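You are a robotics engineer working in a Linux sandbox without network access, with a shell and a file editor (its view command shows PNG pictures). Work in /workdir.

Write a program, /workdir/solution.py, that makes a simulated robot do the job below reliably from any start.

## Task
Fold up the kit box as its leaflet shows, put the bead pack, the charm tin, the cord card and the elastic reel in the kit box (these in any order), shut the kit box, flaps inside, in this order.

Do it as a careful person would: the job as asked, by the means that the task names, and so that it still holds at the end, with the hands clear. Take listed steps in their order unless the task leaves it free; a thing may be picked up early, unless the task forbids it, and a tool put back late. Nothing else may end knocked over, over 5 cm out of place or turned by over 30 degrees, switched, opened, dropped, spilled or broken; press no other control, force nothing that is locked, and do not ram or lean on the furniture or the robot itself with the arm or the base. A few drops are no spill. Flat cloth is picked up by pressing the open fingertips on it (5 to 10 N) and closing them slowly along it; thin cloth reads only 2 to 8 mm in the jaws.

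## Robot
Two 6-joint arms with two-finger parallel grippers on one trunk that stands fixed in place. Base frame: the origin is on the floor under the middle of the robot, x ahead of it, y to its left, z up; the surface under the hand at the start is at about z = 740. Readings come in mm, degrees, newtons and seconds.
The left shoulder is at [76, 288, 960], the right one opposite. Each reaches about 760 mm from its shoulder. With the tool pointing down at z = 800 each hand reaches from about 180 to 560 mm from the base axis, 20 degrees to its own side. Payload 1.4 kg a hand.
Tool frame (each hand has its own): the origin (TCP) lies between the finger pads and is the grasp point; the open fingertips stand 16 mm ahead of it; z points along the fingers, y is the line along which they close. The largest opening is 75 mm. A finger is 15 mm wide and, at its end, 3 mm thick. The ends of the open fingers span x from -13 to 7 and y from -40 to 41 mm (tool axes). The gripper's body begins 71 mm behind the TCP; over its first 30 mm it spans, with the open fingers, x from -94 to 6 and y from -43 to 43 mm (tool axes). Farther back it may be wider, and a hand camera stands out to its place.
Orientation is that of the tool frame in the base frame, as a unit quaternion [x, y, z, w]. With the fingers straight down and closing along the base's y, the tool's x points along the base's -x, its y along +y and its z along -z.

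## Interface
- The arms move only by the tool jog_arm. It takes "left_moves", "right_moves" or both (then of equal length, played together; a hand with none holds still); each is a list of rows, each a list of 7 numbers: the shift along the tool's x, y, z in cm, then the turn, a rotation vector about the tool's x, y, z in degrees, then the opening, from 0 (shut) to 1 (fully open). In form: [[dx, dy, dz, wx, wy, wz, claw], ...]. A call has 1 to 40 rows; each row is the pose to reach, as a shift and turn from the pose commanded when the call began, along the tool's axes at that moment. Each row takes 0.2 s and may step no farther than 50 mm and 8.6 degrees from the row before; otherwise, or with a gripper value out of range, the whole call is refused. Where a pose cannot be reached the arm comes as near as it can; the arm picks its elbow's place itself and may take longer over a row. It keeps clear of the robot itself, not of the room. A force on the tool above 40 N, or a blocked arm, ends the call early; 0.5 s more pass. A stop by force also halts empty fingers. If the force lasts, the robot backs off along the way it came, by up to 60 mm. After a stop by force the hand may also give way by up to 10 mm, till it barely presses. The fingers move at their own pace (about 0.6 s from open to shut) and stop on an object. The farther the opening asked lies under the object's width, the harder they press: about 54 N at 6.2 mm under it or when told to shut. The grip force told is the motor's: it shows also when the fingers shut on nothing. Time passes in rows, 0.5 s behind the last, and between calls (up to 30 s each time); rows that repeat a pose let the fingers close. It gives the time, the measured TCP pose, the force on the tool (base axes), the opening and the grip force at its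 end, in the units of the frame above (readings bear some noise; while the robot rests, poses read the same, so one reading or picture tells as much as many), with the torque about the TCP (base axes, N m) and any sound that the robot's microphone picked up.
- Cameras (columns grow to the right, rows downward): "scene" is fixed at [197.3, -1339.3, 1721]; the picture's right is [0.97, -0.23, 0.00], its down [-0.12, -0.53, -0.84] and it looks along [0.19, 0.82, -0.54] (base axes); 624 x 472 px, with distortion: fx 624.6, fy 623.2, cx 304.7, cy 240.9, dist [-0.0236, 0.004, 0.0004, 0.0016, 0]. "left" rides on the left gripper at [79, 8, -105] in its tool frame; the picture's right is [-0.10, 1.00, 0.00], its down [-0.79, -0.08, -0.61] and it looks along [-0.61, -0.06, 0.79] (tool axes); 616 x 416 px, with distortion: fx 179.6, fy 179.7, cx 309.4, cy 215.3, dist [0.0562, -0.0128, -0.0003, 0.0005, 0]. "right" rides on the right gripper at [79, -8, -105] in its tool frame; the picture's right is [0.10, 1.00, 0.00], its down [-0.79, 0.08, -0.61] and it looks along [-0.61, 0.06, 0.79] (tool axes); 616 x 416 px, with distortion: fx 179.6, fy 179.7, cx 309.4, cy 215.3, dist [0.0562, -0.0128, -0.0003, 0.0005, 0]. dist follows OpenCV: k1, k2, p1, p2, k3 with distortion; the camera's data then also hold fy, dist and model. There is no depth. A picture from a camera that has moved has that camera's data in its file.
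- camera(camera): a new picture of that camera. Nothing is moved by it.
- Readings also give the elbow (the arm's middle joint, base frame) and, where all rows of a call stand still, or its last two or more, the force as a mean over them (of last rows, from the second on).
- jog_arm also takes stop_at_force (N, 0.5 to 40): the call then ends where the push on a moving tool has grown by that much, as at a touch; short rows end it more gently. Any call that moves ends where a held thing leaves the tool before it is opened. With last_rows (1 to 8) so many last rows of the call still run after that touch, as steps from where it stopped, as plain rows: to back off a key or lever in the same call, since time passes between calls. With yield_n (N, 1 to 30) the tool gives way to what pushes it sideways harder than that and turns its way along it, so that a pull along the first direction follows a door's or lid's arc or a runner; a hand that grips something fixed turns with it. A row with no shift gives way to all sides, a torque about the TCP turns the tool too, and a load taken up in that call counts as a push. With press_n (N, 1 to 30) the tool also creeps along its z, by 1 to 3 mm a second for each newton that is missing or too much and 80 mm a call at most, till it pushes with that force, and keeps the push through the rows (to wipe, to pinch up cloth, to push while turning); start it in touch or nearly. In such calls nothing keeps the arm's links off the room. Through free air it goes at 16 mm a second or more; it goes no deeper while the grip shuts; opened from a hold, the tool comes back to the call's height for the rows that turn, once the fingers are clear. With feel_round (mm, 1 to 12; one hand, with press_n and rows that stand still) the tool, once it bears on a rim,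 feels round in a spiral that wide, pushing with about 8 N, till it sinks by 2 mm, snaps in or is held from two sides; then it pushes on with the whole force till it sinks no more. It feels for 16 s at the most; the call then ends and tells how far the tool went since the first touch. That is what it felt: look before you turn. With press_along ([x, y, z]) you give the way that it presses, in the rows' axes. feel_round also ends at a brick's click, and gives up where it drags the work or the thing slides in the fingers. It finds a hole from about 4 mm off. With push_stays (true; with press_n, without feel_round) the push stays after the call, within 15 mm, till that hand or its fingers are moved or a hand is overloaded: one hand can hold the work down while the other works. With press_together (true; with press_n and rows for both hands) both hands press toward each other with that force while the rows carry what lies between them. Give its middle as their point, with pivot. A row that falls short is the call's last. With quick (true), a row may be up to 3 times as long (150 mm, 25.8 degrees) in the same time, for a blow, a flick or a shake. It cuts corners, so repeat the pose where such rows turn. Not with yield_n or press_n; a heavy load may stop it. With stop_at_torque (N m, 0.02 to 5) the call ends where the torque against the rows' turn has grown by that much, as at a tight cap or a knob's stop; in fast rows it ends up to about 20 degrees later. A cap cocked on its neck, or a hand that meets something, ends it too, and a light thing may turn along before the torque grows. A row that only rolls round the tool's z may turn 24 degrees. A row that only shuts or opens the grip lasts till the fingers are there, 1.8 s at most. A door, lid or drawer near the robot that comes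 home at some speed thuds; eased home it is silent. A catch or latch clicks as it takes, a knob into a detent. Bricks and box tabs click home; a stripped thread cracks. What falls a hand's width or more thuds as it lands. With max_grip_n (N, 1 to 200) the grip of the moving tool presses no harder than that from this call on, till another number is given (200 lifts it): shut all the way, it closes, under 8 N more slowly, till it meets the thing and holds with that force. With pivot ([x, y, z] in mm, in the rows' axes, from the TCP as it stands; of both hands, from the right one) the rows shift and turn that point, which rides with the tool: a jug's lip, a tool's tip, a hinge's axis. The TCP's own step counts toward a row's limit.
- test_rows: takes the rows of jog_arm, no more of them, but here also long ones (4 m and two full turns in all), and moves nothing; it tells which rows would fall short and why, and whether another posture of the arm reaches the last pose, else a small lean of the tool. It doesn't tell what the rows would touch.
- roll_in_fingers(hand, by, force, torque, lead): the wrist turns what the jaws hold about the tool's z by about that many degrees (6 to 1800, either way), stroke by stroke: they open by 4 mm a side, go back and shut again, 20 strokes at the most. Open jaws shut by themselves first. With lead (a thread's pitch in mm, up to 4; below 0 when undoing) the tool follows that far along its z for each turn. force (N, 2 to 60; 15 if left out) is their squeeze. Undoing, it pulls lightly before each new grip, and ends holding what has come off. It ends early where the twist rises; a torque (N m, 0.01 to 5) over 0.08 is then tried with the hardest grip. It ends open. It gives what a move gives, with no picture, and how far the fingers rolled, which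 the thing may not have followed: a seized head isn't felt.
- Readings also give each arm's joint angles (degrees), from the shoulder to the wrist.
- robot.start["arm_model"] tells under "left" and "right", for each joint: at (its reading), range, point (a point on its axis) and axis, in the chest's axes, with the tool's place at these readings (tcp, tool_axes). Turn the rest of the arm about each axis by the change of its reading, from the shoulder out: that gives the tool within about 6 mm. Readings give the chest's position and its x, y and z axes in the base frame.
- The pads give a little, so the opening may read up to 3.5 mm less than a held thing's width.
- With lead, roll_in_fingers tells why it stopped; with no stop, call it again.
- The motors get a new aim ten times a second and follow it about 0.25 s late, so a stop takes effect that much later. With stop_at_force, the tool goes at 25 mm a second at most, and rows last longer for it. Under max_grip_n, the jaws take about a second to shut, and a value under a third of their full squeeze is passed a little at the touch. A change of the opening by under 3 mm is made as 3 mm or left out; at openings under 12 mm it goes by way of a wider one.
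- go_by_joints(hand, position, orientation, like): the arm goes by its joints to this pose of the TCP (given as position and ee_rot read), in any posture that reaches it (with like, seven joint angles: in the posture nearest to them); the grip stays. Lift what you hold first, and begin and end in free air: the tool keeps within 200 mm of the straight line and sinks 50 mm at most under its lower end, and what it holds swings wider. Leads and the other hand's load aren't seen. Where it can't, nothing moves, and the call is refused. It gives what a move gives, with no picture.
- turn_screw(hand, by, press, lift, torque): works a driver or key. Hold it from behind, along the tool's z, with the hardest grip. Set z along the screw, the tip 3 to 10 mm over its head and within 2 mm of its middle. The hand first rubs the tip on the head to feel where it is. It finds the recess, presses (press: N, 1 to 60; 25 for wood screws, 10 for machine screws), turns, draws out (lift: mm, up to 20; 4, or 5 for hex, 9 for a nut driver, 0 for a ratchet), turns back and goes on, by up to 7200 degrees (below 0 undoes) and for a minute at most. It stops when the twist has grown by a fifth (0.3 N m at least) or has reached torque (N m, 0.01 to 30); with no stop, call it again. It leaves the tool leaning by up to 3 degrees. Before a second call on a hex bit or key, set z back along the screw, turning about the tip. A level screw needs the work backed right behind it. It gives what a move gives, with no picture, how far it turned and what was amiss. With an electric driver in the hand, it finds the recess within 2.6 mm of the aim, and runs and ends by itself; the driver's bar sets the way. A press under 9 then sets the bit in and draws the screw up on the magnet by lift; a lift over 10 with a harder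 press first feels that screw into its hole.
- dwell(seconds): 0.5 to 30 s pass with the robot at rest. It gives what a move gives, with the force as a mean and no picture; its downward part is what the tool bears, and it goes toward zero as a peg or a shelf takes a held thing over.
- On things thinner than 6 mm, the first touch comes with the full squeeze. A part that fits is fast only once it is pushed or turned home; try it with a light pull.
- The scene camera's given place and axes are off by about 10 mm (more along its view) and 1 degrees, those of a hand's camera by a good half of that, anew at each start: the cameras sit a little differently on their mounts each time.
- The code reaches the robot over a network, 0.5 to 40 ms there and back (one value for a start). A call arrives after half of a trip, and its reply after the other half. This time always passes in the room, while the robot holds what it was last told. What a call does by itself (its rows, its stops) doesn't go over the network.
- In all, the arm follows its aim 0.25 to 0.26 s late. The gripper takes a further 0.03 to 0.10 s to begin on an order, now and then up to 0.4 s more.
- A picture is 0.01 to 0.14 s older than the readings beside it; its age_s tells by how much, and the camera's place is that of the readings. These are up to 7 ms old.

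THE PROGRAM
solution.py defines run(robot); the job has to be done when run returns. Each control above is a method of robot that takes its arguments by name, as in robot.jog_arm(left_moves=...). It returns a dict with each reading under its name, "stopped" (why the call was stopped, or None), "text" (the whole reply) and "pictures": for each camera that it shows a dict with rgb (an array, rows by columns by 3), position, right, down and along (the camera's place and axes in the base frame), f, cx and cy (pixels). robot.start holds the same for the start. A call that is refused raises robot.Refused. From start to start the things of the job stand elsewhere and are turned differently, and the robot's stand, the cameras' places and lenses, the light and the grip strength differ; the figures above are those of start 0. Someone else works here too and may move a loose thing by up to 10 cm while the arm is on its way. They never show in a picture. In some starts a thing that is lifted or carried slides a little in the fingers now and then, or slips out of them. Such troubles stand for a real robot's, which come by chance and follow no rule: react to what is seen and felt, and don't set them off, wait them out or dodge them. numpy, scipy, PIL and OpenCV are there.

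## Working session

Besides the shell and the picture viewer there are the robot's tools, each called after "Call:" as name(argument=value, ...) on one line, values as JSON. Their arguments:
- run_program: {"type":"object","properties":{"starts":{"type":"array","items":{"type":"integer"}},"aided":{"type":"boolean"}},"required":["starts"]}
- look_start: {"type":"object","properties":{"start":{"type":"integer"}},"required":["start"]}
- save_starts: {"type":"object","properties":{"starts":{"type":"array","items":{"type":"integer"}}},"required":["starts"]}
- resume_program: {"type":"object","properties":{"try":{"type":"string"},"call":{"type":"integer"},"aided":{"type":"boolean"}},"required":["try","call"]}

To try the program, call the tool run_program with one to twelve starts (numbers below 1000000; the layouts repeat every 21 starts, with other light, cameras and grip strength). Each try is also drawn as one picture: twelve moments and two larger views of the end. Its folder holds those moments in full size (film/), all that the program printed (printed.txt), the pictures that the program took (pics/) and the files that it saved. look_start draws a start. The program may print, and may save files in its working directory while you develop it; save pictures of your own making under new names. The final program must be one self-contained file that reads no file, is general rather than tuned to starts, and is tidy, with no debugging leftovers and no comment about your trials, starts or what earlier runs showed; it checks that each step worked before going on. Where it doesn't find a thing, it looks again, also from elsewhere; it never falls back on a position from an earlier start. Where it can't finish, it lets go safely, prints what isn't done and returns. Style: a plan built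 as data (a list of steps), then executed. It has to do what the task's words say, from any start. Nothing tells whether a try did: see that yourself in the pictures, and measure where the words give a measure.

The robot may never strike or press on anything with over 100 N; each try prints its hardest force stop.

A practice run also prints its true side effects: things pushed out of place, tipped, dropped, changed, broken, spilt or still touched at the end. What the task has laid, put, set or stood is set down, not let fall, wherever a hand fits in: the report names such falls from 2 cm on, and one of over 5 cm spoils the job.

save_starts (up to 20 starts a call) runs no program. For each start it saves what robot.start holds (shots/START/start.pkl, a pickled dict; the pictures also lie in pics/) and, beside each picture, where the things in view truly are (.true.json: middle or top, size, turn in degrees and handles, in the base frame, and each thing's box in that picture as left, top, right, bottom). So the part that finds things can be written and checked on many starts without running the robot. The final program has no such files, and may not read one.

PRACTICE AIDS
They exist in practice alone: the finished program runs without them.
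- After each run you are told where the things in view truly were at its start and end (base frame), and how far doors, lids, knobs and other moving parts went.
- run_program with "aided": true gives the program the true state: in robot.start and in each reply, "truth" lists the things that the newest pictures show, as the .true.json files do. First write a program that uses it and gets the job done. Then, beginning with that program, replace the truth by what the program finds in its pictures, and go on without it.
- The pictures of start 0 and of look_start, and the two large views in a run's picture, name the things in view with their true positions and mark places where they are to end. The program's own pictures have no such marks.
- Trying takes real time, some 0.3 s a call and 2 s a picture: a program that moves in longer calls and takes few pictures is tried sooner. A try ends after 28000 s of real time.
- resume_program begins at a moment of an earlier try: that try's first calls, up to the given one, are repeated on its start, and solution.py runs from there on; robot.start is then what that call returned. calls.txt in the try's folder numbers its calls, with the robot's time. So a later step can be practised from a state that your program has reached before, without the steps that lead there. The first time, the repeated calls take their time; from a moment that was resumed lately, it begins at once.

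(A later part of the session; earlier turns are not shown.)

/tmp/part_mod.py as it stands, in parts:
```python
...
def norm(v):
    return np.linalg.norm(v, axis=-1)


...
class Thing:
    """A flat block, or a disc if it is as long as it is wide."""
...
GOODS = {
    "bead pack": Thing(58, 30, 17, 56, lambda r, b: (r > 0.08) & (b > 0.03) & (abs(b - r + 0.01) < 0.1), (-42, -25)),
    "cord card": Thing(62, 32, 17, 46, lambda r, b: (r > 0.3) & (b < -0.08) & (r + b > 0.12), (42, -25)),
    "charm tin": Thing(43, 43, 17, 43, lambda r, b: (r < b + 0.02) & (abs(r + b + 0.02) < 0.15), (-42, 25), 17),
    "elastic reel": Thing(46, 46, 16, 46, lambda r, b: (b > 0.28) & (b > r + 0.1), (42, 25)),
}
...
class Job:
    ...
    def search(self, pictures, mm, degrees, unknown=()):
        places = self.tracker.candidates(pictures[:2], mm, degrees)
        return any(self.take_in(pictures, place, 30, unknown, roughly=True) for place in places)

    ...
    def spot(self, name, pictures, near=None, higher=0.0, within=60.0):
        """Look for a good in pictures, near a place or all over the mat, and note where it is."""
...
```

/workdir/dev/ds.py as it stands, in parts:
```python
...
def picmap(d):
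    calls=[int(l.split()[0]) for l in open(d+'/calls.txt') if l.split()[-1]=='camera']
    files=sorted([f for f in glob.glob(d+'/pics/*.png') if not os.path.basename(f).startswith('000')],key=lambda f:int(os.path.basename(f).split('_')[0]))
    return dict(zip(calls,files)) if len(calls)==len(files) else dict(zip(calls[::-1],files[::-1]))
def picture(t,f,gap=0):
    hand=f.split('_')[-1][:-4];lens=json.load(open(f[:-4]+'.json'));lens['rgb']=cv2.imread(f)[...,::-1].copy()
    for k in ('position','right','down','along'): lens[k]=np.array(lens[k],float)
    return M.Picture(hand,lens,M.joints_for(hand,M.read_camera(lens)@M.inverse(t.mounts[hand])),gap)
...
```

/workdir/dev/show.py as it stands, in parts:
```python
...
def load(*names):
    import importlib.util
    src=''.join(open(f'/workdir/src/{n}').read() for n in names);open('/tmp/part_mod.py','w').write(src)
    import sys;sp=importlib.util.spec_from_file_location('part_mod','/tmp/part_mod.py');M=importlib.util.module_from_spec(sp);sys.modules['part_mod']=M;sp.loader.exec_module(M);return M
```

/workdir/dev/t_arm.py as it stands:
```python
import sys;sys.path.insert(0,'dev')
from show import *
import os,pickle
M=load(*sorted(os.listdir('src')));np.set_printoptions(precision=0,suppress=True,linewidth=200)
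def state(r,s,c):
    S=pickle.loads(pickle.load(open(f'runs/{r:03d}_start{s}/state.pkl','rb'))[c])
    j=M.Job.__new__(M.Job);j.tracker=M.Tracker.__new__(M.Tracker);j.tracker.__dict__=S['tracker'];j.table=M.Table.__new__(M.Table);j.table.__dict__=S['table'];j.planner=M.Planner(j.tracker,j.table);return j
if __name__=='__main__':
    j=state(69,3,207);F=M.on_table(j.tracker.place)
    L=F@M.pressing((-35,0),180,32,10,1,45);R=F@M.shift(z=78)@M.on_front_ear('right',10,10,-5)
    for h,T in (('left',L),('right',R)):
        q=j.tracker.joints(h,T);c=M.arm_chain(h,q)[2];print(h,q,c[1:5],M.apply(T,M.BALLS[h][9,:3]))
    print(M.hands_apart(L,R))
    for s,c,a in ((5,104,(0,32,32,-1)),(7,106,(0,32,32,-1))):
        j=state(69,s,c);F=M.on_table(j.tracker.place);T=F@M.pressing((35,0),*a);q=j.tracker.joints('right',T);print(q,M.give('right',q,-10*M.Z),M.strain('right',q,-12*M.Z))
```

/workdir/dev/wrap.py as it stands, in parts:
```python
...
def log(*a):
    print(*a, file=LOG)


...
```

View /workdir/v/tin.png

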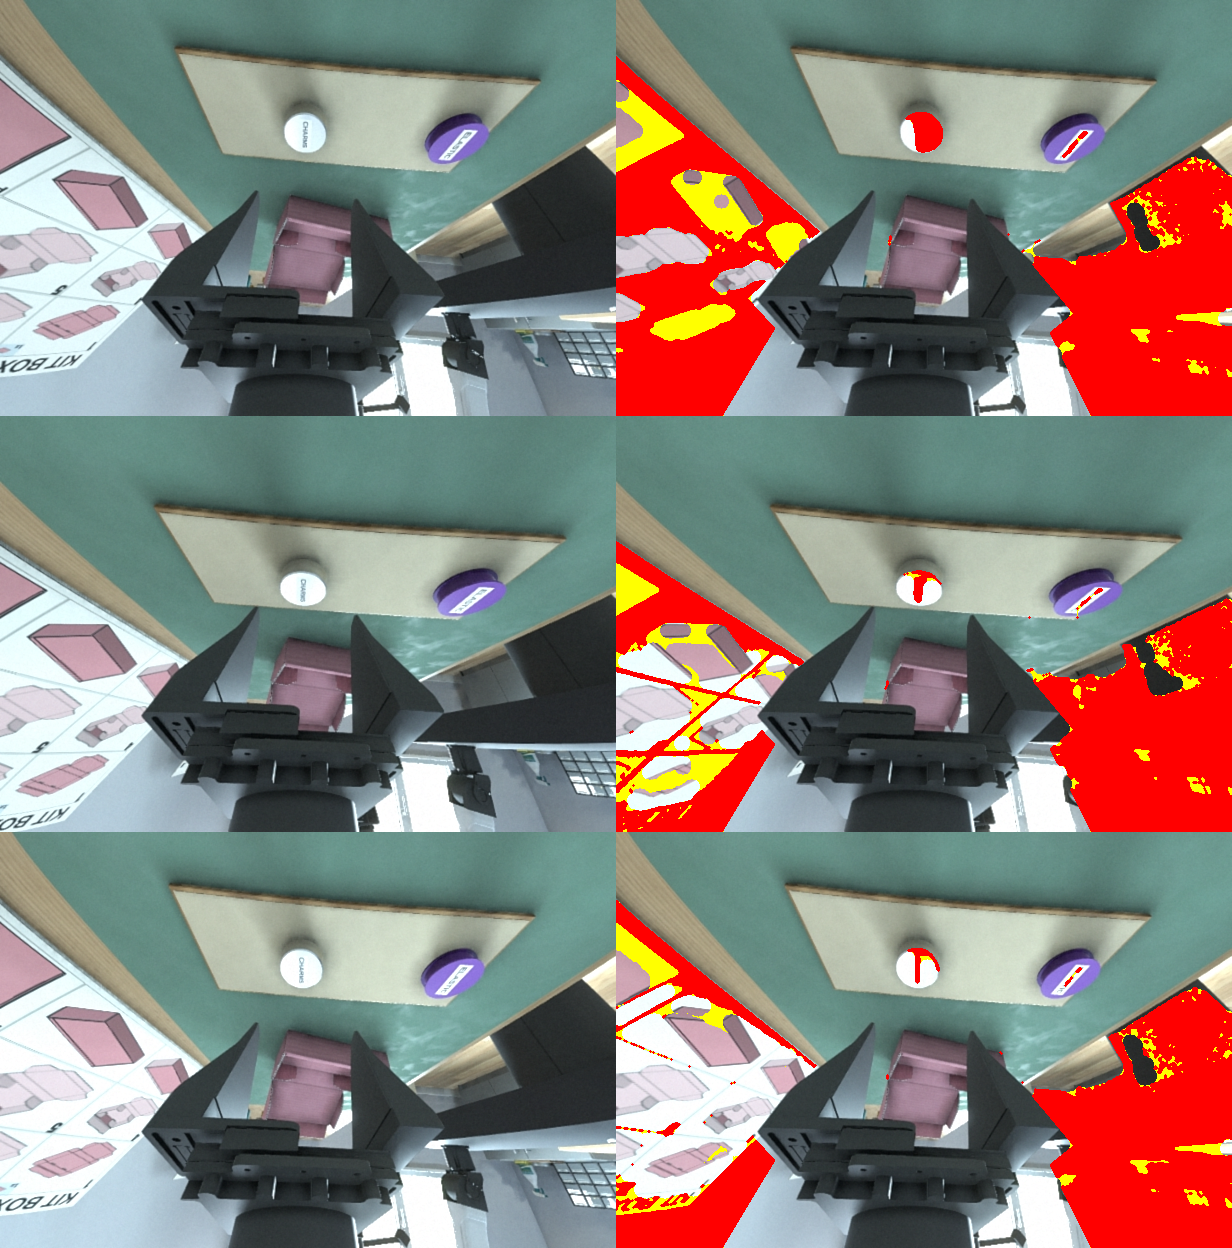

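```bash
cd /workdir && cat > dev/t_spots.py <<'E'
"replay all sightings of goods: t_spots.py [names]"
from ds import *
from multiprocessing import Pool
def collect():
    out=[]
    for r in (73,79,81,82,83,84,85,86):
        for d in sorted(glob.glob(f'runs/{r:03d}_start*')):
            if not os.path.exists(d+'/state.pkl'): continue
            s=int(d.split('start')[1]);S=sorted(pickle.load(open(d+'/state.pkl','rb')));P=picmap(d);last=None;seen=set()
            for l in open(d+'/log.txt'):
                if l[0].isdigit(): last=l
                m=re.match(r'   spot (\w+ \w+) \S+ (?:s\S+ )?true ([-\d,]+)',l)
                if not m: continue
                n=int(last.split()[0]);who=last.split()[1]
                if n<=14: kind,calls='survey',[c for c in P if c<=14]
                elif 'travel' in who: kind,calls='far',[n+1,n+2]
                elif 'set_down' in who: kind,calls='box',[n+1]
                elif 'F(' in last: continue
                else: kind,calls='close',[n+1]
                if (m[1],n) in seen or any(c not in P for c in calls): continue
                seen.add((m[1],n))
                snap=max([c for c in S if c<=n] or S[:1]) if kind!='far' else min([c for c in S if c>=n] or S[-1:])
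                out.append(dict(r=r,s=s,n=n,name=m[1],kind=kind,files=[P[c] for c in calls],snap=snap,true=np.array(m[2].split(','),float),gap=75 if kind!='box' else float(re.search(r'g(\d+)',last)[1])))
    return out
def setup(c):
    j=state(c['r'],c['s'],c['snap']);return j,[picture(j.tracker,f,c['gap']) for f in c['files']]
score=[0];inner=M.Thing.match
def match(*a): r=inner(*a);score[0]=r;return r
M.Thing.match=match
def one(c):
    j,pics=setup(c);g=M.GOODS[c['name']]
    j.spot(c['name'],pics,None if c['kind'] in('survey','far') else c['true'],3.0*(c['kind']=='box'))
    return M.norm(score[0][0][:2]-c['true'][:2]),score[0][1]
if __name__=='__main__':
    C=collect();pickle.dump(C,open('dev/spots.pkl','wb'))
    for name in M.GOODS:
        if sys.argv[1:] and name.split()[0] not in sys.argv[1:]: continue
        I=[i for i,c in enumerate(C) if c['name']==name]
        with Pool(2) as P: R=P.map(one,[C[i] for i in I])
        for kind in('survey','far','close','box'):
            A=[(i,*r) for i,r in zip(I,R) if C[i]['kind']==kind]
            if A: print(name,kind,len(A),'err %.1f'%np.median([a[1] for a in A]),'score',np.percentile([100*a[2] for a in A],[5,25,50]),' '.join(f'{i}:{C[i]["s"]}/{e:.0f}mm/{s:.2f}' for i,e,s in A if e>16 or s<0.5))
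E
time python3 dev/t_spots.py
```

```text
bead pack survey 45 err 2.8 score [63. 70. 78.] 318:163/4mm/0.47
bead pack far 10 err 6.7 score [73. 75. 75.] 
bead pack close 90 err 5.4 score [78. 86. 90.] 
bead pack box 11 err 7.6 score [48. 56. 60.] 419:169/11mm/0.46 461:176/19mm/0.56 552:183/16mm/0.50
cord card survey 45 err 3.2 score [56. 62. 68.] 
cord card far 22 err 5.0 score [29. 33. 39.] 423:169/4mm/0.31 424:169/6mm/0.43 465:176/26mm/0.40 466:176/5mm/0.36 467:176/30mm/0.43 484:177/3mm/0.36 485:177/1mm/0.47 518:179/4mm/0.34 519:179/5mm/0.39 520:179/5mm/0.30 521:179/5mm/0.39 538:182/156mm/0.27 556:183/6mm/0.31 591:188/3mm/0.33 592:188/5mm/0.29 593:188/3mm/0.35 594:188/4mm/0.41
cord card close 76 err 5.8 score [69. 71. 74.] 262:151/16mm/0.64
cord card box 11 err 5.8 score [ 0.  1. 13.] 396:168/0mm/0.00 422:169/6mm/0.29 440:170/19mm/0.63 464:176/12mm/0.13 483:177/3mm/0.38 517:179/6mm/0.35 537:182/0mm/0.00 555:183/16mm/0.02 573:184/0mm/0.00 590:188/10mm/0.12
charm tin survey 45 err 2.8 score [66. 77. 80.] 449:175/67mm/0.51
charm tin far 9 err 5.1 score [79. 80. 80.] 
charm tin close 93 err 6.0 score [26. 90. 94.] 234:148/11mm/0.47 399:168/7mm/0.31 400:168/6mm/0.40 402:168/8mm/0.25 405:168/9mm/0.26 406:168/7mm/0.25 408:168/8mm/0.22 411:168/9mm/0.25 412:168/8mm/0.21
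charm tin box 10 err 2.5 score [67. 87. 93.] 
elastic reel survey 45 err 2.8 score [71. 77. 82.] 
elastic reel far 3 err 3.6 score [75. 79. 84.] 
elastic reel close 76 err 6.3 score [81. 89. 92.] 371:166/11mm/0.38 429:169/16mm/0.81
elastic reel box 10 err 1.7 score [75. 90. 93.] 
real	1m49.729s
user	3m18.649s
sys	0m5.287s
```

```bash
cd /workdir && wc -l src/*.py && cat src/e_scene.py && sed -n 1,80p src/c_vision.py
```

```text
   234 src/a_geometry.py
   128 src/b_card.py
   381 src/c_vision.py
   248 src/d_motion.py
   125 src/e_scene.py
   161 src/f_planner.py
   132 src/g_strokes.py
   261 src/h_job.py
   617 src/i_steps.py
  2287 total
# ---------------------------------------------------------------- the table and the goods

LEAFLET_HEIGHT = 320.0


@dataclass
class Thing:
    """A flat block, or a disc if it is as long as it is wide."""
    length: float
    width: float
    height: float
    coloured: float         # the length of the part that has its colour
    colour: object = None   # tells its pixels by their tint
    slot: tuple = None      # its place in the box
    lowest: float = 3.0     # the colour shows from this height up; shiny sides mirror what is round them

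    @property
    def round(self):
        return self.length == self.width

    def distance(self, points, place, length):
        """How far points lie outside its outline."""
        local = (points[..., :2] - place[:2]) @ turn(Z, place[2])[:2, :2]
        if self.round:
            return norm(local) - self.width / 2
        beyond = abs(local) - (length / 2, self.width / 2)
        return norm(np.maximum(beyond, 0)) + np.minimum(beyond.max(-1), 0)

    def match(self, votes, points, yaws):
        """The place at which its outline best parts high votes within from low ones without, and how well."""
        cell = points[1, 0, 0] - points[0, 0, 0]
        count = int((np.hypot(self.length, self.width) / 2 + 10) / cell)
        across, scores = cell * np.arange(-count, count + 1), []
        for yaw in yaws:
            beyond = self.distance(grid(across, across), (0, 0, yaw), self.coloured).reshape(len(across), -1)
            inside = np.clip(0.5 - beyond / cell, 0, 1)
            around = (1 - inside) * (beyond < 9)
            stencil = (inside / inside.sum() - around / around.sum()) / 2
            scores.append(cv2.filter2D(votes, -1, stencil, borderType=cv2.BORDER_CONSTANT))
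        score = np.max(scores)
        k, i, j = np.median(np.argwhere(np.array(scores) >= score - 0.004), 0).round().astype(int)
        return np.array([*points[i, j, :2], yaws[k]]), score


BOARD = Thing(290, 100, 6, 290)
GOODS = {
    "bead pack": Thing(58, 30, 17, 56, lambda r, b: (r > 0.08) & (b > 0.03) & (abs(b - r + 0.01) < 0.1), (-42, -25)),
    "cord card": Thing(62, 32, 17, 46, lambda r, b: (r > 0.3) & (b < -0.08) & (r + b > 0.12), (42, -25)),
    "charm tin": Thing(43, 43, 17, 43, lambda r, b: (r < b + 0.02) & (abs(r + b + 0.02) < 0.15), (-42, 25), 17),
    "elastic reel": Thing(46, 46, 16, 46, lambda r, b: (b > 0.28) & (b > r + 0.1), (42, 25)),
}


def patch(low, high, cell, height=0.0):
    """A grid of points at a height over the table."""
    xs, ys = (np.arange(a, b, cell) for a, b in zip(low, high))
    return grid(xs, ys, [TABLE + height]).reshape(len(xs), len(ys), 3)


def from_above(tracker, pictures, masks, points, heights=(0.0,)):
    """Votes from -1 to 1 on whether masks show over points at all these heights; 0 where nothing is seen."""
    total, count = 0.0, 1e-9
    for picture, mask in zip(pictures, masks):
        camera, layer = tracker.camera(picture), np.where(tracker.own_gripper(picture), np.nan, 2.0 * mask - 1)
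        values = np.min([picture.sample(layer, picture.project(camera, points + z * Z), np.nan, 1) for z in heights], 0)
        weights = np.isfinite(values) * (200 / norm(points - camera[:3, 3])) ** 3
        total, count = total + weights * np.nan_to_num(values), count + weights
    return total / count * (count > 0.02)


def find_good(tracker, pictures, good, low, high, foot):
    """The place (x, y, yaw) of a good that stands at a height within a rectangle, or None."""
    masks, yaws = [], np.arange(0, 180, 15.0)
    for picture in pictures:
        coloured = opened(good.colour(picture.red, picture.blue) & ~tracker.own_gripper(picture), 3)
        gleaming = (picture.blue > 0.06) & (picture.rgb[..., 1] > 140) & grown(opened(coloured, 7), 41)
        masks.append(~opened(~(coloured | gleaming), 15))
    for cell in (2.0, 1.0):
        points = patch(low, high, cell, foot)
        votes = from_above(tracker, pictures, masks, points, (good.lowest, good.height))
        place, score = good.match(votes, points, [0.0] if good.round else yaws)
        low, high, yaws = place[:2] - 50, place[:2] + 50, place[2] + np.arange(-14, 15, 2.0)
    return place if score > 0.42 else None


class Table:
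    """The mat, and how far points stay from what lies on it and stands round it."""

    def __init__(self, tracker, pictures):
        points = patch((100, -600), (1000, 800), 4.0)
        local = apply(inverse(tracker.box()), points)
        blank = grown(np.any([panel.covers(local) for panel in PANELS.values()], 0), 7)
        votes = from_above(tracker, pictures, [p.mat for p in pictures], points)
        mat = opened(votes > 0, 3)
        parts = ndimage.label(mat | blank)[0]
        mat &= parts == parts[blank].max()
        xs, ys = points[mat.sum(1) > 20, 0, 0], points[0, mat.sum(0) > 12, 1]
        self.low, self.high = np.array([xs[0], ys[0]]), np.array([xs[-1], ys[-1]])
        inside = ((points[..., :2] > self.low) & (points[..., :2] < self.high)).all(-1)
        self.board = BOARD.match(np.where(inside & ~blank, -votes, -1.0), points, np.arange(0, 180, 3.0))[0]
        self.goods = {}

    def foot(self, place):
        """How high over the table a good stands at a place."""
        return BOARD.height * (BOARD.distance(place, self.board, BOARD.length) < 0)

    def from_edge(self, points):
        """How far points lie within the table's near and right edges."""
        return (points[..., :2] - self.low).min(-1) + 15

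    def room(self, points, but=None):
        """The distance of points from the leaflet and the tools behind the mat, and from the goods.

        The board counts too, unless a good is left out in order to take it.
        """
        solids = [((self.high + (-30, 70) - points[..., :2]).min(-1), LEAFLET_HEIGHT)]
        solids += [(GOODS[name].distance(points, place, GOODS[name].length), self.foot(place) + GOODS[name].height)
                   for name, place in self.goods.items() if name != but]
        if not but:
            solids.append((BOARD.distance(points, self.board, BOARD.length), BOARD.height))
        aside = np.array([solid[0] for solid in solids])
        above = np.array([points[..., 2] - TABLE - solid[1] for solid in solids])
        return np.where((aside > 0) & (above > 0), np.hypot(aside, above), np.maximum(aside, above)).min(0)


# ---------------------------------------------------------------- pictures

MAT_TINT = np.array([-0.33, -0.17])     # how magenta and how warm the mat is


def read_tool(reply, hand):
    return pose(Rotation.from_quat(reply[f"{hand}_ee_rot"]).as_matrix(), reply[f"{hand}_position"])


def read_camera(data):
    axes = np.column_stack([data["right"], data["down"], data["along"]])
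    return pose(Rotation.from_matrix(axes).as_matrix(), data["position"])


def disc(size):
    return cv2.getStructuringElement(cv2.MORPH_ELLIPSE, (size, size))


def opened(mask, size):
    return cv2.morphologyEx(mask.astype("u1"), cv2.MORPH_OPEN, disc(size)) > 0


def grown(mask, size):
    return cv2.dilate(mask.astype("u1"), disc(size)) > 0


def tint(rgb):
    """How magenta rather than green, and how warm rather than blue the pixels are."""
    red, green, blue = np.log(cv2.GaussianBlur(rgb, (0, 0), 0.8) + 4.0).transpose(2, 0, 1)
    return red + blue - 2 * green, red - blue


def balanced(rgb):
    """A picture as it would be in white light, to judge by the mat; sun and shade are evened out."""
    magenta, warm = tint(rgb)
    mat = ((magenta < -0.22) & (abs(warm + 0.15) < 0.35) & (rgb[..., 1] > 60)).astype("f4")
    if mat.mean() < 0.02:
        return rgb
    magenta, overall = (np.median(layer[mat > 0]) for layer in (magenta, warm))
    near, warm = (cv2.blur(cv2.blur(layer, (61, 61)), (61, 61)) for layer in (mat, mat * warm))
    more_magenta, warmer = MAT_TINT[0] - magenta, MAT_TINT[1] - (warm + 0.02 * overall) / (near + 0.02)
    return rgb * np.exp(np.dstack([more_magenta + warmer, 0 * warmer, more_magenta - warmer]) / 2).astype("f4")


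class Picture:
    """A hand camera's picture, sorted by colour."""

    def __init__(self, hand, lens, q, gap):
        self.hand, self.lens, self.q, self.gap = hand, lens, q, gap
        raw = cv2.GaussianBlur(np.asarray(lens["rgb"], "f4"), (0, 0), 0.6)
        self.rgb = rgb = balanced(raw)
        self.magenta = rgb[..., 0] + rgb[..., 2] - 2 * rgb[..., 1]
        magenta, warm = tint(rgb)
        self.red, self.blue = red, blue = (magenta + warm) / 2, (magenta - warm) / 2
        dark = rgb.max(-1) < 0.33 * np.percentile(rgb[..., 1], 80)
        bleached = (raw[..., 0] > 238) & (tint(raw)[0] > np.interp(raw[..., 1], [200, 245], [0.08, -0.015]))
        self.pink = (red > 0.1) & (magenta > 0.15) & (blue > -0.07) & (warm > -0.08) & ~dark | bleached
        self.mat = (magenta < -0.19) & (abs(warm + 0.15) < 0.3) & ~dark
        self.grey = ~self.pink & ~self.mat & (warm < 0.16) | dark
        core = opened(self.grey, 11)
        self.hidden = grown(core | opened(self.grey, 5) & grown(core, 25), 5)
        self.glare = rgb.min(-1) > 205

    def contrast(self):
        """From 0 on plain surfaces to 1 at sharp edges and on the corrugation of cut card."""
        level = np.log(cv2.GaussianBlur(self.rgb, (0, 0), 0.5) + 10).mean(-1)
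        detail = level - cv2.GaussianBlur(level, (0, 0), 1.5)
        return np.minimum(np.sqrt(cv2.GaussianBlur(detail ** 2, (0, 0), 1.2)) / 0.08, 1.0)

    def project(self, camera, points):
        """Pixels of points seen from a camera pose; NaN outside the lens's field."""
        local = (points - camera[:3, 3]) @ camera[:3, :3]
        depth = np.where(local[..., 2] > 5, local[..., 2], np.nan)
        x, y = local[..., 0] / depth, local[..., 1] / depth
        r2 = x * x + y * y
        k1, k2, p1, p2, k3 = self.lens["dist"]
        scale = np.where(r2 < 4.2, 1 + r2 * (k1 + r2 * (k2 + r2 * k3)), np.nan)
        u = x * scale + 2 * p1 * x * y + p2 * (r2 + 2 * x * x)
        v = y * scale + p1 * (r2 + 2 * y * y) + 2 * p2 * x * y
        return np.stack([self.lens["f"] * u + self.lens["cx"], self.lens["fy"] * v + self.lens["cy"]], -1)
```

```bash
cd /workdir && cat src/h_job.py
```

```text
# ---------------------------------------------------------------- what the steps share

SURVEY = [      # for each hand: where its tip is, and its attitude
    {"left": ((380, 230, 900), (90, 10, 0, 1)), "right": ((360, -170, 900), (-90, 10, 0, -1))},
    {"left": ((470, 190, 850), (90, 35, 15, 1)), "right": ((440, -40, 860), (-90, 35, 15, -1))},
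    {"left": ((400, 200, 860), (170, 15, 10, -1)), "right": ((430, -120, 850), (-170, 15, 10, 1))},
    {"left": ((430, 170, 860), (50, 10, 20, 1)), "right": ((400, -130, 880), (-50, 25, 15, -1))},
]


class Job:
    """The robot, what it knows of the scene, and the skills that several steps use."""

    def __init__(self, robot):
        self.tracker = Tracker(robot.start)
        self.arms = Arms(robot, self.tracker)
        self.table = self.planner = None

    # -- looking

    def survey(self):
        """Look round from several poses: find the box, the arms' errors, the mat and the goods."""
        arms, tracker = self.arms, self.tracker
        pictures = [arms.picture(hand) for hand in HANDS]
        for views in SURVEY:
            pictures += self.view(views)
        for picture in pictures:
            tracker.use_fingertips(picture)
        tracker.expect_place((450, 100, 0))
        if not self.search(pictures, 192, 180):
            raise Failed("the blank is not to be seen")
        self.table = Table(tracker, pictures)
        self.planner = Planner(tracker, self.table)
        for name in GOODS:
            self.spot(name, pictures)

    def view(self, views):
        """Pictures from poses in the base frame; fingers that are empty open."""
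        self.arms.rise(*HANDS, height=self.headroom())
        lift = shift(z=max(0.0, self.headroom() - 110))
        self.arms.travel({hand: inverse(self.arms.frame) @ lift @ reach(point, attitude(*way))
                          for hand, (point, way) in views.items()},
                         gap={hand: OPENING for hand in views if not self.arms.laden(hand)})
        return [self.arms.picture(hand) for hand in views]

    def take_in(self, pictures, place, mm, unknown=(), roughly=False):
        """Fit the box, believed near a place, to pictures; unless most of them fit, nothing is kept."""
        tracker, fits = self.tracker, []
        before = tracker.x.copy(), tracker.P.copy()
        tracker.expect_place(place, mm, mm / 2)
        for picture in pictures:
            tracker.move_on(picture)
            begin = next(tracker.candidates([picture], 48, 16)) if roughly else None
            fits.append(tracker.update(picture, unknown, begin))
        if np.mean(fits) < (0.7 if len(fits) > 2 else 0.5):
            tracker.x, tracker.P = before
            return False
        self.arms.frame = on_table(tracker.place)
        return True

    def search(self, pictures, mm, degrees, unknown=()):
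        places = self.tracker.candidates(pictures[:2], mm, degrees)
        return any(self.take_in(pictures, place, 30, unknown, roughly=True) for place in places)

    def look(self, *hands, mm=4.0, unknown=(), settles=lambda pictures: True):
        """Find the box from where the hands are.  If that does not settle it, look from elsewhere and come back."""
        arms, found = self.arms, False
        poses = {hand: arms.frame @ arms.aim(hand) for hand in HANDS}
        gaps = {hand: arm.gap for hand, arm in arms.arm.items()}
        for views in [None, *SURVEY]:
            pictures = self.view(views) if views else [arms.picture(hand) for hand in hands]
            spread = (128, 48) if views else (32, 16)
            if self.take_in(pictures, self.tracker.place, mm, unknown) or self.search(pictures, *spread, unknown):
                found = True
                if settles(pictures):
                    break
        if not found:
            raise Failed("the box is not to be seen")
        if views:
            poses = {hand: inverse(arms.frame) @ T for hand, T in poses.items()}
            arms.travel({hand: self.clear_above(T) for hand, T in poses.items()}, gap=gaps)

    def look_again(self, *hands):
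        """Make sure that the box has stayed under the hands."""
        place = self.tracker.place
        self.look(*hands)
        if norm((self.tracker.place - place) * (1, 1, 3)) > 30:
            raise Failed("the box is not where it was")

    def measure(self, ranges, mm=4.0):
        """Look how some creases stand, given the angles to try for each, till one choice clearly fits best."""
        trials = grid(*ranges.values())
        scores = np.zeros(len(trials))

        def settles(pictures):
            scores[:] += sum(self.tracker.agreement(picture, ranges, trials) for picture in pictures)
            best = trials[scores.argmax()]
            self.tracker.expect_angles(dict(zip(ranges, best)), 3.0)
            return (scores[abs(trials - best).max(1) > 11] < scores.max() - 1.5).all()

        self.look(*HANDS, mm=mm, unknown=ranges, settles=settles)
        return self.tracker.angles

    def review(self, ranges):
        """Raise the hands and see how things stand."""
        self.arms.rise(*HANDS, height=self.headroom())
        return self.measure(ranges) if ranges else self.look(*HANDS)

    def spot(self, name, pictures, near=None, higher=0.0, within=60.0):
        """Look for a good in pictures, near a place or all over the mat, and note where it is."""
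        table = self.table
        low, high = (table.low, table.high) if near is None else (near[:2] - within, near[:2] + within)
        foot = BOARD.height if near is None else table.foot(near)
        place = find_good(self.tracker, pictures, GOODS[name], low, high, foot + higher)
        if place is not None:
            table.goods[name] = place
        return place is not None

    # -- moving

    def headroom(self):
        return max(card_points(self.tracker.angles)[:, 2].max() + 55, 95.0)

    def clear_above(self, T):
        """A pose, raised till it clears the box."""
        return shift(z=max(self.headroom() - tip_of(T)[2], 0.0)) @ T

    def approach(self, goals, gap=None):
        """Bring hands over poses, with shut fingers unless told, and look at the box from there."""
        self.arms.rise(*HANDS, height=self.headroom())
        self.arms.travel({hand: self.clear_above(goals[hand]) if hand in goals else None for hand in HANDS},
                         gap={**dict.fromkeys(goals, 0.0), **(gap or {})})
        self.look_again(*goals)

    def hold(self, holder, force):
        """Press the card onto the table."""
        self.arms.go({holder.hand: holder.stroke(10.0)})
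        self.arms.go({holder.hand: holder.stroke()}, {holder.hand: -1.5 * Z}, mm=5)
        for share in (0.6, 1.0):
            self.arms.go({holder.hand: holder.stroke()}, {holder.hand: -share * force * Z}, hold=1)

    def grip(self, hand, T, name):
        """Shut the fingers on a panel."""
        self.arms.go({hand: T}, gap={hand: 0.0}, hold=4, max_grip_n=200)
        if not 0.6 < self.arms.gap(hand) < 6:
            raise Failed(f"the {name} is not between the fingers")

    def braced(self, hand, path, push, **options):
        """Take a hand through poses with a push, while the other one, which holds the box, bears half of it."""
        arms, other = self.arms, OTHER[hand]
        counter = np.r_[-0.5 * push[:2], arms.push(other)[2]]
        arms.go({hand: path, other: arms.aim(other)}, push={hand: push, other: counter}, **options)

    def follow(self, hand, stroke, contact, force, begin, end, gap=None, between=None, step=13.0):
        """Push along a stroke, the harder the more the hand lags; gives how far it got.

        For each stage of the stroke, `contact` tells the point that is pushed and which way, and `force` how hard.
        """
        arms, at, stalls, extra, aside = self.arms, begin, 0, 0.0, 0.0
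        for _ in range(30):
            aim = min(at + step, end)
            point, way = contact(aim)
            way = unit(way + contact(at)[1])
            across = unit(np.cross(way, np.cross(contact(at + 30)[1], contact(at - 30)[1])))
            self.braced(hand, stroke(aim), (force(aim) + extra) * way + aside * across,
                        gap=gap and {hand: gap(aim)}, mm=6, gradually=True)
            if between:
                between()
            got = apply(arms.pose(hand) @ inverse(stroke(aim)), point)
            stages = np.arange(at - 20, aim + 25)
            reached = stages[np.argmin([norm(contact(stage)[0] - got) for stage in stages])]
            stalls = stalls + 1 if reached < at + step / 4 and extra >= 6 else 0
            soft = arms.compliance(hand)
            extra = np.clip(extra + 1.1 * (point - got) @ way / (way @ soft @ way) + 0.2, -2, 6)
            aside = np.clip(aside + 0.45 * (contact(reached)[0] - got) @ across / (across @ soft @ across), -3, 3)
            at = reached
            if at > end - 4 or stalls > 1:
                break
        return at

    def steer(self, goals, times=1, most=(14, 14, 14), ahead=None):
        """Move to poses against whatever resists, by adding to the pushes what is missing and what lies ahead."""
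        arms = self.arms
        pushes = {hand: arms.push(hand) + (ahead or {}).get(hand, 0.0) for hand in goals}
        for _ in range(times):
            for hand in goals:
                lag = tip_of(arms.aim(hand)) - arms.tip(hand)
                missing = lag * (0.3, 0.9, 0.9) / np.diag(arms.compliance(hand))
                pushes[hand] = np.clip(pushes[hand] + missing, np.negative(most), most)
            arms.go(goals, push=pushes, mm=5, hold=1)

    def ease(self, *hands):
        """Take the load off hands where they are."""
        self.arms.go({hand: self.arms.pose(hand) for hand in hands})

    def let_go(self):
        """Open the fingers that may hold something, and raise both hands clear."""
        arms = self.arms
        wider = {hand: np.interp(arms.gap(hand), [0.5, 1, 6, 10], [0, 16, 22, 40]) + arms.gap(hand) for hand in HANDS}
        arms.go({hand: arms.pose(hand) for hand in HANDS}, gap=wider, hold=3, max_grip_n=200)
        arms.rise(*HANDS, height=self.headroom())
        arms.get_in_step()

    # -- sliding the box to where a step can be done

    def pinch(self, grip):
        """Take a side between the fingers, which sets it upright."""
        arms, hand, side = self.arms, grip.hand, f"{grip.stroke.args[0]} side"
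        out = np.clip(25 * cos(self.tracker.angles[side]), 0, 15)
        arms.go({hand: [shift(z=35) @ grip.stroke(out), grip.stroke(out)]}, mm=20)
        self.grip(hand, grip.stroke(), side)
        self.tracker.expect_angles({side: 88})

    def carry(self, grip, path):
        arms, hand = self.arms, grip.hand
        self.approach({hand: grip.stroke()}, gap={hand: 48})
        self.pinch(grip)
        arms.go({hand: list(inverse(arms.frame) @ on_table(path[1:]) @ shift(z=2) @ grip.stroke())}, mm=18, degrees=5)
        arms.frame = on_table(path[-1])
        arms.go({hand: grip.stroke()})
        arms.go({hand: grip.stroke()}, gap={hand: 24}, hold=2)

    def drag(self, team, path, force=7.0):
        arms = self.arms
        self.approach({part.hand: part.stroke() for part in team})
        arms.go({part.hand: part.stroke(10.0) for part in team})
        arms.go({part.hand: part.stroke() for part in team}, push=dict.fromkeys(HANDS, -force * Z), mm=5)
        frames = inverse(arms.frame) @ on_table(path)
        for k in range(0, len(path) - 1, 2):
            paths = {part.hand: list(frames[k:k + 3] @ part.stroke()) for part in team}
            ways = {hand: tip_of(poses[-1]) - tip_of(poses[0]) for hand, poses in paths.items()}
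            pushes = {hand: force * (0.55 * way / max(norm(way), 12) - Z) for hand, way in ways.items()}
            arms.go({hand: poses[1:] for hand, poses in paths.items()}, push=pushes, mm=10, degrees=4)
        arms.go({hand: arms.pose(hand) for hand in HANDS}, push=dict.fromkeys(HANDS, -2 * Z))

    def make_ready(self, steps):
        """Choose the team for the first of these steps, after sliding the box to a better place if need be."""
        planner, tracker = self.planner, self.tracker
        for _ in range(7):
            team, margin = planner.choose(steps[0].teams(self))
            if margin >= ENOUGH:
                return team
            standing = tracker.angles["left side"] > 55
            grips = side_grips() if standing else flat_grips()
            path = planner.route(grips, (step.teams(self) for step in steps))
            if len(path) < 2:
                break
            grip, path = planner.leg(grips, path)
            if standing:
                self.carry(*grip, path)
            else:
                self.drag(grip, path)
            tracker.expect_place(path[-1])
            self.arms.rise(*HANDS, height=self.headroom())
            self.look(*(part.hand for part in grip), mm=15)
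        team, margin = planner.choose(steps[0].teams(self))
        if margin < -2:
            raise Failed("there is no place at which the hands can do it")
        return team
```

```bash
cd /workdir && grep -n "^class \|^def \|^PLAN" src/i_steps.py && sed -n '/^class Pack/,/^class Shut/p' src/i_steps.py && sed -n '/^PLAN/,$p' src/i_steps.py
```

```text
3:class Step:
26:class FoldUp(Step):
104:class FoldEar(Step):
124:class FoldBackEar(FoldEar):
144:class FoldFrontEar(FoldEar):
166:class LockFront(Step):
316:class RaiseLid(Step):
352:class Pack(Step):
498:class Shut(Step):
572:PLAN = [
586:def attempt(job, steps):
604:def run(robot):
class Pack(Step):
    """Take a good from where it lies and set it down on the box's floor."""

    def __init__(self, name):
        self.name, self.good, self.title = name, GOODS[name], f"put the {name} in the box"

    def span(self, camera):
        """The good's size along the jaws, with the camera at a bearing from its length."""
        return self.good.length if camera % 180 else self.good.width

    def obstacles(self):
        """Points on the card and on the goods that are packed before this one."""
        points = [self.card()]
        for good in (step.good for step in PLAN[:PLAN.index(self)] if isinstance(step, Pack)):
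            top = patch(np.subtract(good.slot, 40), np.add(good.slot, 40), 4, 3 + good.height - TABLE)
            points.append(top[good.distance(top, (*good.slot, 0), good.length) < 0])
        return np.vstack(points)

    def best_pick(self, job, hand, camera, pitch):
        """The best grasp that can end with this attitude in the box, and its margin."""
        place, span = job.table.goods[self.name], self.span(camera)
        points = apply(inverse(on_table(place)) @ on_table(job.tracker.place), self.obstacles())
        cameras = camera + np.arange(0, 360, 20 if self.good.round else 180)
        keys, rated = [((0, 0), job.table.foot(place))], [(None, -np.inf)]
        for play in (24, 10):
            picks = parts(hand, grasp, keys, cameras, [pitch], gap=min(span + play, OPENING))
            rated += [(pick, job.planner.margin(pick, on_table([place]), self.name)[0] + pick.cost - 4 * (play < 24))
                      for pick in clear_of(points[norm(points) < 250], picks, 0)]
        return max(rated, key=lambda pair: pair[1])

    def teams(self, job):
        if self.name not in job.table.goods and not self.find(job):
            raise Failed("it is not to be seen")
        teams, points = [], self.obstacles()
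        for hand, camera in itertools.product(("right", "left"), (180, 270, 0, 90)):
            drops = parts(hand, grasp, [(self.good.slot, 3.0)], [camera], (21, 12, 30, 38), gap=self.span(camera) + 6)
            for drop in clear_of(points, drops, 0):
                drop.cost += np.clip(7 - self.best_pick(job, hand, *drop.stroke.args)[1], 0, 50)
                drop.cost += (self.span(camera) > 50) + 2 * (hand == "left")
                teams.append((drop,))
        return teams

    def find(self, job):
        """Look for the good all over the mat, from one pair of poses after another; gives whether it was seen."""
        job.table.goods.pop(self.name, None)
        return any(job.spot(self.name, job.view(views)) for views in SURVEY)

    def packed(self, job):
        """Whether the good was last seen on the box's floor, where it no longer lies in anything's way."""
        x, y, _ = apply(inverse(job.arms.frame), [*job.table.goods[self.name][:2], TABLE])
        inside = abs(x) < 85 and abs(y) < 52
        if inside:
            del job.table.goods[self.name]
        return inside

    def take_stock(self, job):
        job.review({})
        if not self.find(job):
            raise Failed("it is not to be seen")
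        return self.packed(job)

    def over(self, job, pick, place, height):
        return inverse(job.arms.frame) @ on_table(place) @ pick.stroke((0, 0), job.table.foot(place) + height)

    @staticmethod
    def headway(job, T, least):
        """How high a hand has to go between a pose and the box's floor; the lid may be in between."""
        return least if tip_of(T)[1] < 60 else job.headroom()

    def take(self, job, pick):
        """Look at the good on the way down, feel how high it stands, and shut the fingers on it low down."""
        arms, goods, hand, name = job.arms, job.table.goods, pick.hand, self.name
        first, pictures = goods[name], []

        def over(height):
            return self.over(job, pick, goods[name], height)

        def go_to(height, gap):
            if norm(goods[name][:2] - first[:2]) > 35:
                raise Failed("it has been moved")
            arms.go({hand: over(height)}, gap={hand: gap}, mm=15, hold=1)

        def seen_from(height, *distances):
            go_to(height, OPENING)
            pictures[:] = [arms.picture(hand)]
            return any(job.spot(name, pictures, goods[name], within=mm) for mm in distances)

        high = self.headway(job, over(0), 95)
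        arms.rise(hand, height=max(high, self.headway(job, arms.pose(hand), 100)))
        arms.rise(OTHER[hand], height=job.headroom())
        arms.travel({hand: over(high), OTHER[hand]: None}, gap={hand: OPENING})
        if not (seen_from(85, 60, 130) and (seen_from(42, 60) or seen_from(85, 60, 130))):
            raise Failed("it is gone")
        go_to(20, pick.gap)
        lag = (tip_of(arms.aim(hand)) - arms.tip(hand)) * (1, 1, 0)
        arms.go({hand: shift(*lag) @ over(-9)}, {hand: -1.5 * Z}, mm=6, hold=1)
        higher = arms.tip(hand)[2] - job.table.foot(goods[name]) - HALF_CARD
        if higher > 12:
            raise Failed("a finger stands on something")
        job.spot(name, pictures, goods[name], higher)
        arms.go({hand: shift(*lag) @ over(higher + 10)}, mm=6)
        arms.go({hand: shift(*lag) @ over(higher - 1.5)}, mm=4, hold=1)
        arms.go({hand: arms.aim(hand)}, gap={hand: 0.0}, hold=6, max_grip_n=16)
        return goods.pop(name)

    @staticmethod
    def set_down(arms, hand, T):
        arms.go({hand: shift(z=6) @ T}, mm=12)
        arms.go({hand: shift(z=-4) @ T}, push={hand: -1.5 * Z}, mm=3, hold=1)
        held = arms.gap(hand)
        arms.go({hand: arms.pose(hand)}, gap={hand: held + 9}, hold=3, max_grip_n=200)
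        arms.rise(hand, height=100)
        return held

    def perform(self, job, drop):
        arms, hand, (camera, pitch) = job.arms, drop.hand, drop.stroke.args

        def check(gap):
            if abs(gap - self.span(camera)) > 7:
                raise Failed("it is not between the fingers")

        pick = self.best_pick(job, hand, camera, pitch)[0]
        if pick is None:
            raise Failed("there is no room for the fingers")
        source = self.take(job, pick)
        check(arms.gap(hand))
        try:
            high = self.headway(job, arms.pose(hand), 62)
            arms.go({hand: self.over(job, pick, source, high - BOARD.height)}, mm=20)
            check(arms.gap(hand))
            arms.travel({hand: drop.stroke(self.good.slot, high), OTHER[hand]: None})
            check(arms.gap(hand))
            job.look_again(hand)
            arms.go({hand: drop.stroke(self.good.slot, 52)}, mm=10, hold=1)
            check(self.set_down(arms, hand, drop.stroke(self.good.slot, 3)))
        except Failed:
            if arms.laden(hand):
                arms.rise(hand, height=job.headroom())
                arms.travel({hand: self.over(job, pick, source, 64)})
                self.set_down(arms, hand, self.over(job, pick, source, 0))
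            raise
        slot = apply(arms.frame, [*self.good.slot, 0])
        if (job.spot(self.name, [arms.picture(hand)], slot, 3.0) or self.find(job)) and not self.packed(job):
            raise Failed("it has not stayed in the box")


class Shut(Step):
PLAN = [
    FoldUp("left side", 160, 85, 12, (0, 25, -25)), FoldUp("right side", 160, 85, 12, (0, 25, -25)),
    FoldBackEar("left"), FoldFrontEar("left"), FoldBackEar("right"), FoldFrontEar("right"),
    LockFront(),
    FoldUp("flap", 108, 58, 6, (0, 35, -35)),
    FoldUp("left wing", 167, 98, 6, (0, -12, 12)), FoldUp("right wing", 167, 98, 6, (0, -12, 12)),
    RaiseLid(),
    Pack("bead pack"), Pack("cord card"), Pack("charm tin"), Pack("elastic reel"),
    Shut(),
]
ATTEMPTS = 5
TROUBLES = (Failed, ValueError, IndexError)     # where pictures show too little, a fit may also have no solution


def attempt(job, steps):
    """Do the first of these steps; if it fails, look how things stand and try again, in another way if there is one."""
    team = ()
    for tried in range(ATTEMPTS):
        try:
            if tried:
                job.let_go()
                if steps[0].take_stock(job):
                    return
            team = job.make_ready(steps)
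            return steps[0].perform(job, *team)
        except TROUBLES as trouble:
            print(f"{steps[0].title}: {trouble}")
            for part in team:
                part.cost += 1.5
    raise Failed(f"{ATTEMPTS} tries did not do it")


def run(robot):
    job, todo = Job(robot), list(PLAN)
    try:
        job.survey()
        while todo:
            attempt(job, todo)
            todo.pop(0)
    except TROUBLES as trouble:
        print(f"Giving up: {trouble}. Not done: {'; '.join(step.title for step in todo)}.")
    try:
        job.let_go()
        job.arms.rise(*HANDS, height=170)
    except Failed as trouble:
        print(f"The hands may not be clear: {trouble}.")
```

```bash
cd /workdir && cat dev/t_spots.py && cat dev/t_tin.py && cat dev/t_goods.py
```

```text
"replay all sightings of goods: t_spots.py [names]"
from ds import *
from multiprocessing import Pool
def collect():
    out=[]
    for r in (73,79,81,82,83,84,85,86):
        for d in sorted(glob.glob(f'runs/{r:03d}_start*')):
            if not os.path.exists(d+'/state.pkl'): continue
            s=int(d.split('start')[1]);S=sorted(pickle.load(open(d+'/state.pkl','rb')));P=picmap(d);last=None;seen=set()
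            for l in open(d+'/log.txt'):
                if l[0].isdigit(): last=l
                m=re.match(r'   spot (\w+ \w+) \S+ (?:s\S+ )?true ([-\d,]+)',l)
                if not m: continue
                n=int(last.split()[0]);who=last.split()[1]
                if n<=14: kind,calls='survey',[c for c in P if c<=14]
                elif 'travel' in who: kind,calls='far',[n+1,n+2]
                elif 'set_down' in who: kind,calls='box',[n+1]
                elif 'F(' in last: continue
                else: kind,calls='close',[n+1]
                if (m[1],n) in seen or any(c not in P for c in calls): continue
                seen.add((m[1],n))
                snap=max([c for c in S if c<=n] or S[:1]) if kind!='far' else min([c for c in S if c>=n] or S[-1:])
                out.append(dict(r=r,s=s,n=n,name=m[1],kind=kind,files=[P[c] for c in calls],snap=snap,true=np.array(m[2].split(','),float),gap=75 if kind!='box' else float(re.search(r'g(\d+)',last)[1])))
    return out
def setup(c):
    j=state(c['r'],c['s'],c['snap']);return j,[picture(j.tracker,f,c['gap']) for f in c['files']]
score=[0];inner=M.Thing.match
def match(*a): r=inner(*a);score[0]=r;return r
M.Thing.match=match
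def one(c):
    j,pics=setup(c);g=M.GOODS[c['name']]
    j.spot(c['name'],pics,None if c['kind'] in('survey','far') else c['true'],3.0*(c['kind']=='box'))
    return M.norm(score[0][0][:2]-c['true'][:2]),score[0][1]
if __name__=='__main__':
    C=collect();pickle.dump(C,open('dev/spots.pkl','wb'))
    for name in M.GOODS:
        if sys.argv[1:] and name.split()[0] not in sys.argv[1:]: continue
        I=[i for i,c in enumerate(C) if c['name']==name]
        with Pool(2) as P: R=P.map(one,[C[i] for i in I])
        for kind in('survey','far','close','box'):
            A=[(i,*r) for i,r in zip(I,R) if C[i]['kind']==kind]
            if A: print(name,kind,len(A),'err %.1f'%np.median([a[1] for a in A]),'score',np.percentile([100*a[2] for a in A],[5,25,50]),' '.join(f'{i}:{C[i]["s"]}/{e:.0f}mm/{s:.2f}' for i,e,s in A if e>16 or s<0.5))
from ds import *
def masks(t,p,good):
    col=M.opened(good.colour(p.red,p.blue)&~t.own_gripper(p),3)
    gl=(p.blue>0.06)&(p.rgb[...,1]>140)&M.grown(M.opened(col,7),41)
    return col,~M.opened(~(col|gl),15)
ims=[]
for r,s,snap,calls in eval(sys.argv[1]):
    P=picmap(f'runs/{r:03d}_start{s}');t=state(r,s,snap).tracker
    for c in calls:
        p=picture(t,P[c],75);col,m=masks(t,p,M.GOODS['charm tin'])
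        raw=p.lens['rgb'][...,::-1].copy();v=raw.copy();v[m]=(0,255,255);v[col]=(0,0,255)
        ims.append(np.hstack([raw,v]))
cv2.imwrite('v/tin.png',np.vstack(ims))
"find the goods in the start pictures of all saved starts"
import sys,json,glob,pickle;sys.path.insert(0,'/workdir/dev')
from t_plan import M
import cv2,numpy as np
def one(d):
    s=int(d[6:]);S=pickle.load(open(d+'/start.pkl','rb'));t=M.Tracker(S);T={}
    for c in('scene','left','right'):
        j=json.load(open(f'{d}/pics/000_{c}.true.json'));j=j['things'] if isinstance(j,dict) else j
        T.update({x['name']:x for x in j})
    b=T['kit box'];t.expect_place((*b['centre'][:2],b['yaw']),2,1);P=[]
    for h in M.HANDS:
        p=M.Picture(h,S['pictures'][h],M.joints_for(h,M.read_tool(S,h)),75);t.use_fingertips(p)
        if t.update(p,(),next(t.candidates([p],48,16))): P.append(p)
    out=[]
    for n,g in M.GOODS.items():
        c=np.array(T[n]['centre']);Q=[p for p in P if np.isfinite(x:=p.project(t.camera(p),c)).all() and not p.sample(M.grown(t.own_gripper(p),25),x[None],1)[0]]
        if Q:
            q=M.find_good(t,Q,g,c[:2]-100,c[:2]+100,6);out.append((s,n,np.inf if q is None else M.norm(q[:2]-c[:2])))
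    return out
if __name__=='__main__':
    from multiprocessing import Pool
    with Pool(2) as P: R=sum(P.map(one,sorted(glob.glob('shots/*'))),[])
    for n in M.GOODS: A=[r for r in R if r[1]==n];print(n,len(A),[(r[0],round(float(r[2]),0)) for r in A if r[2]>25])
```

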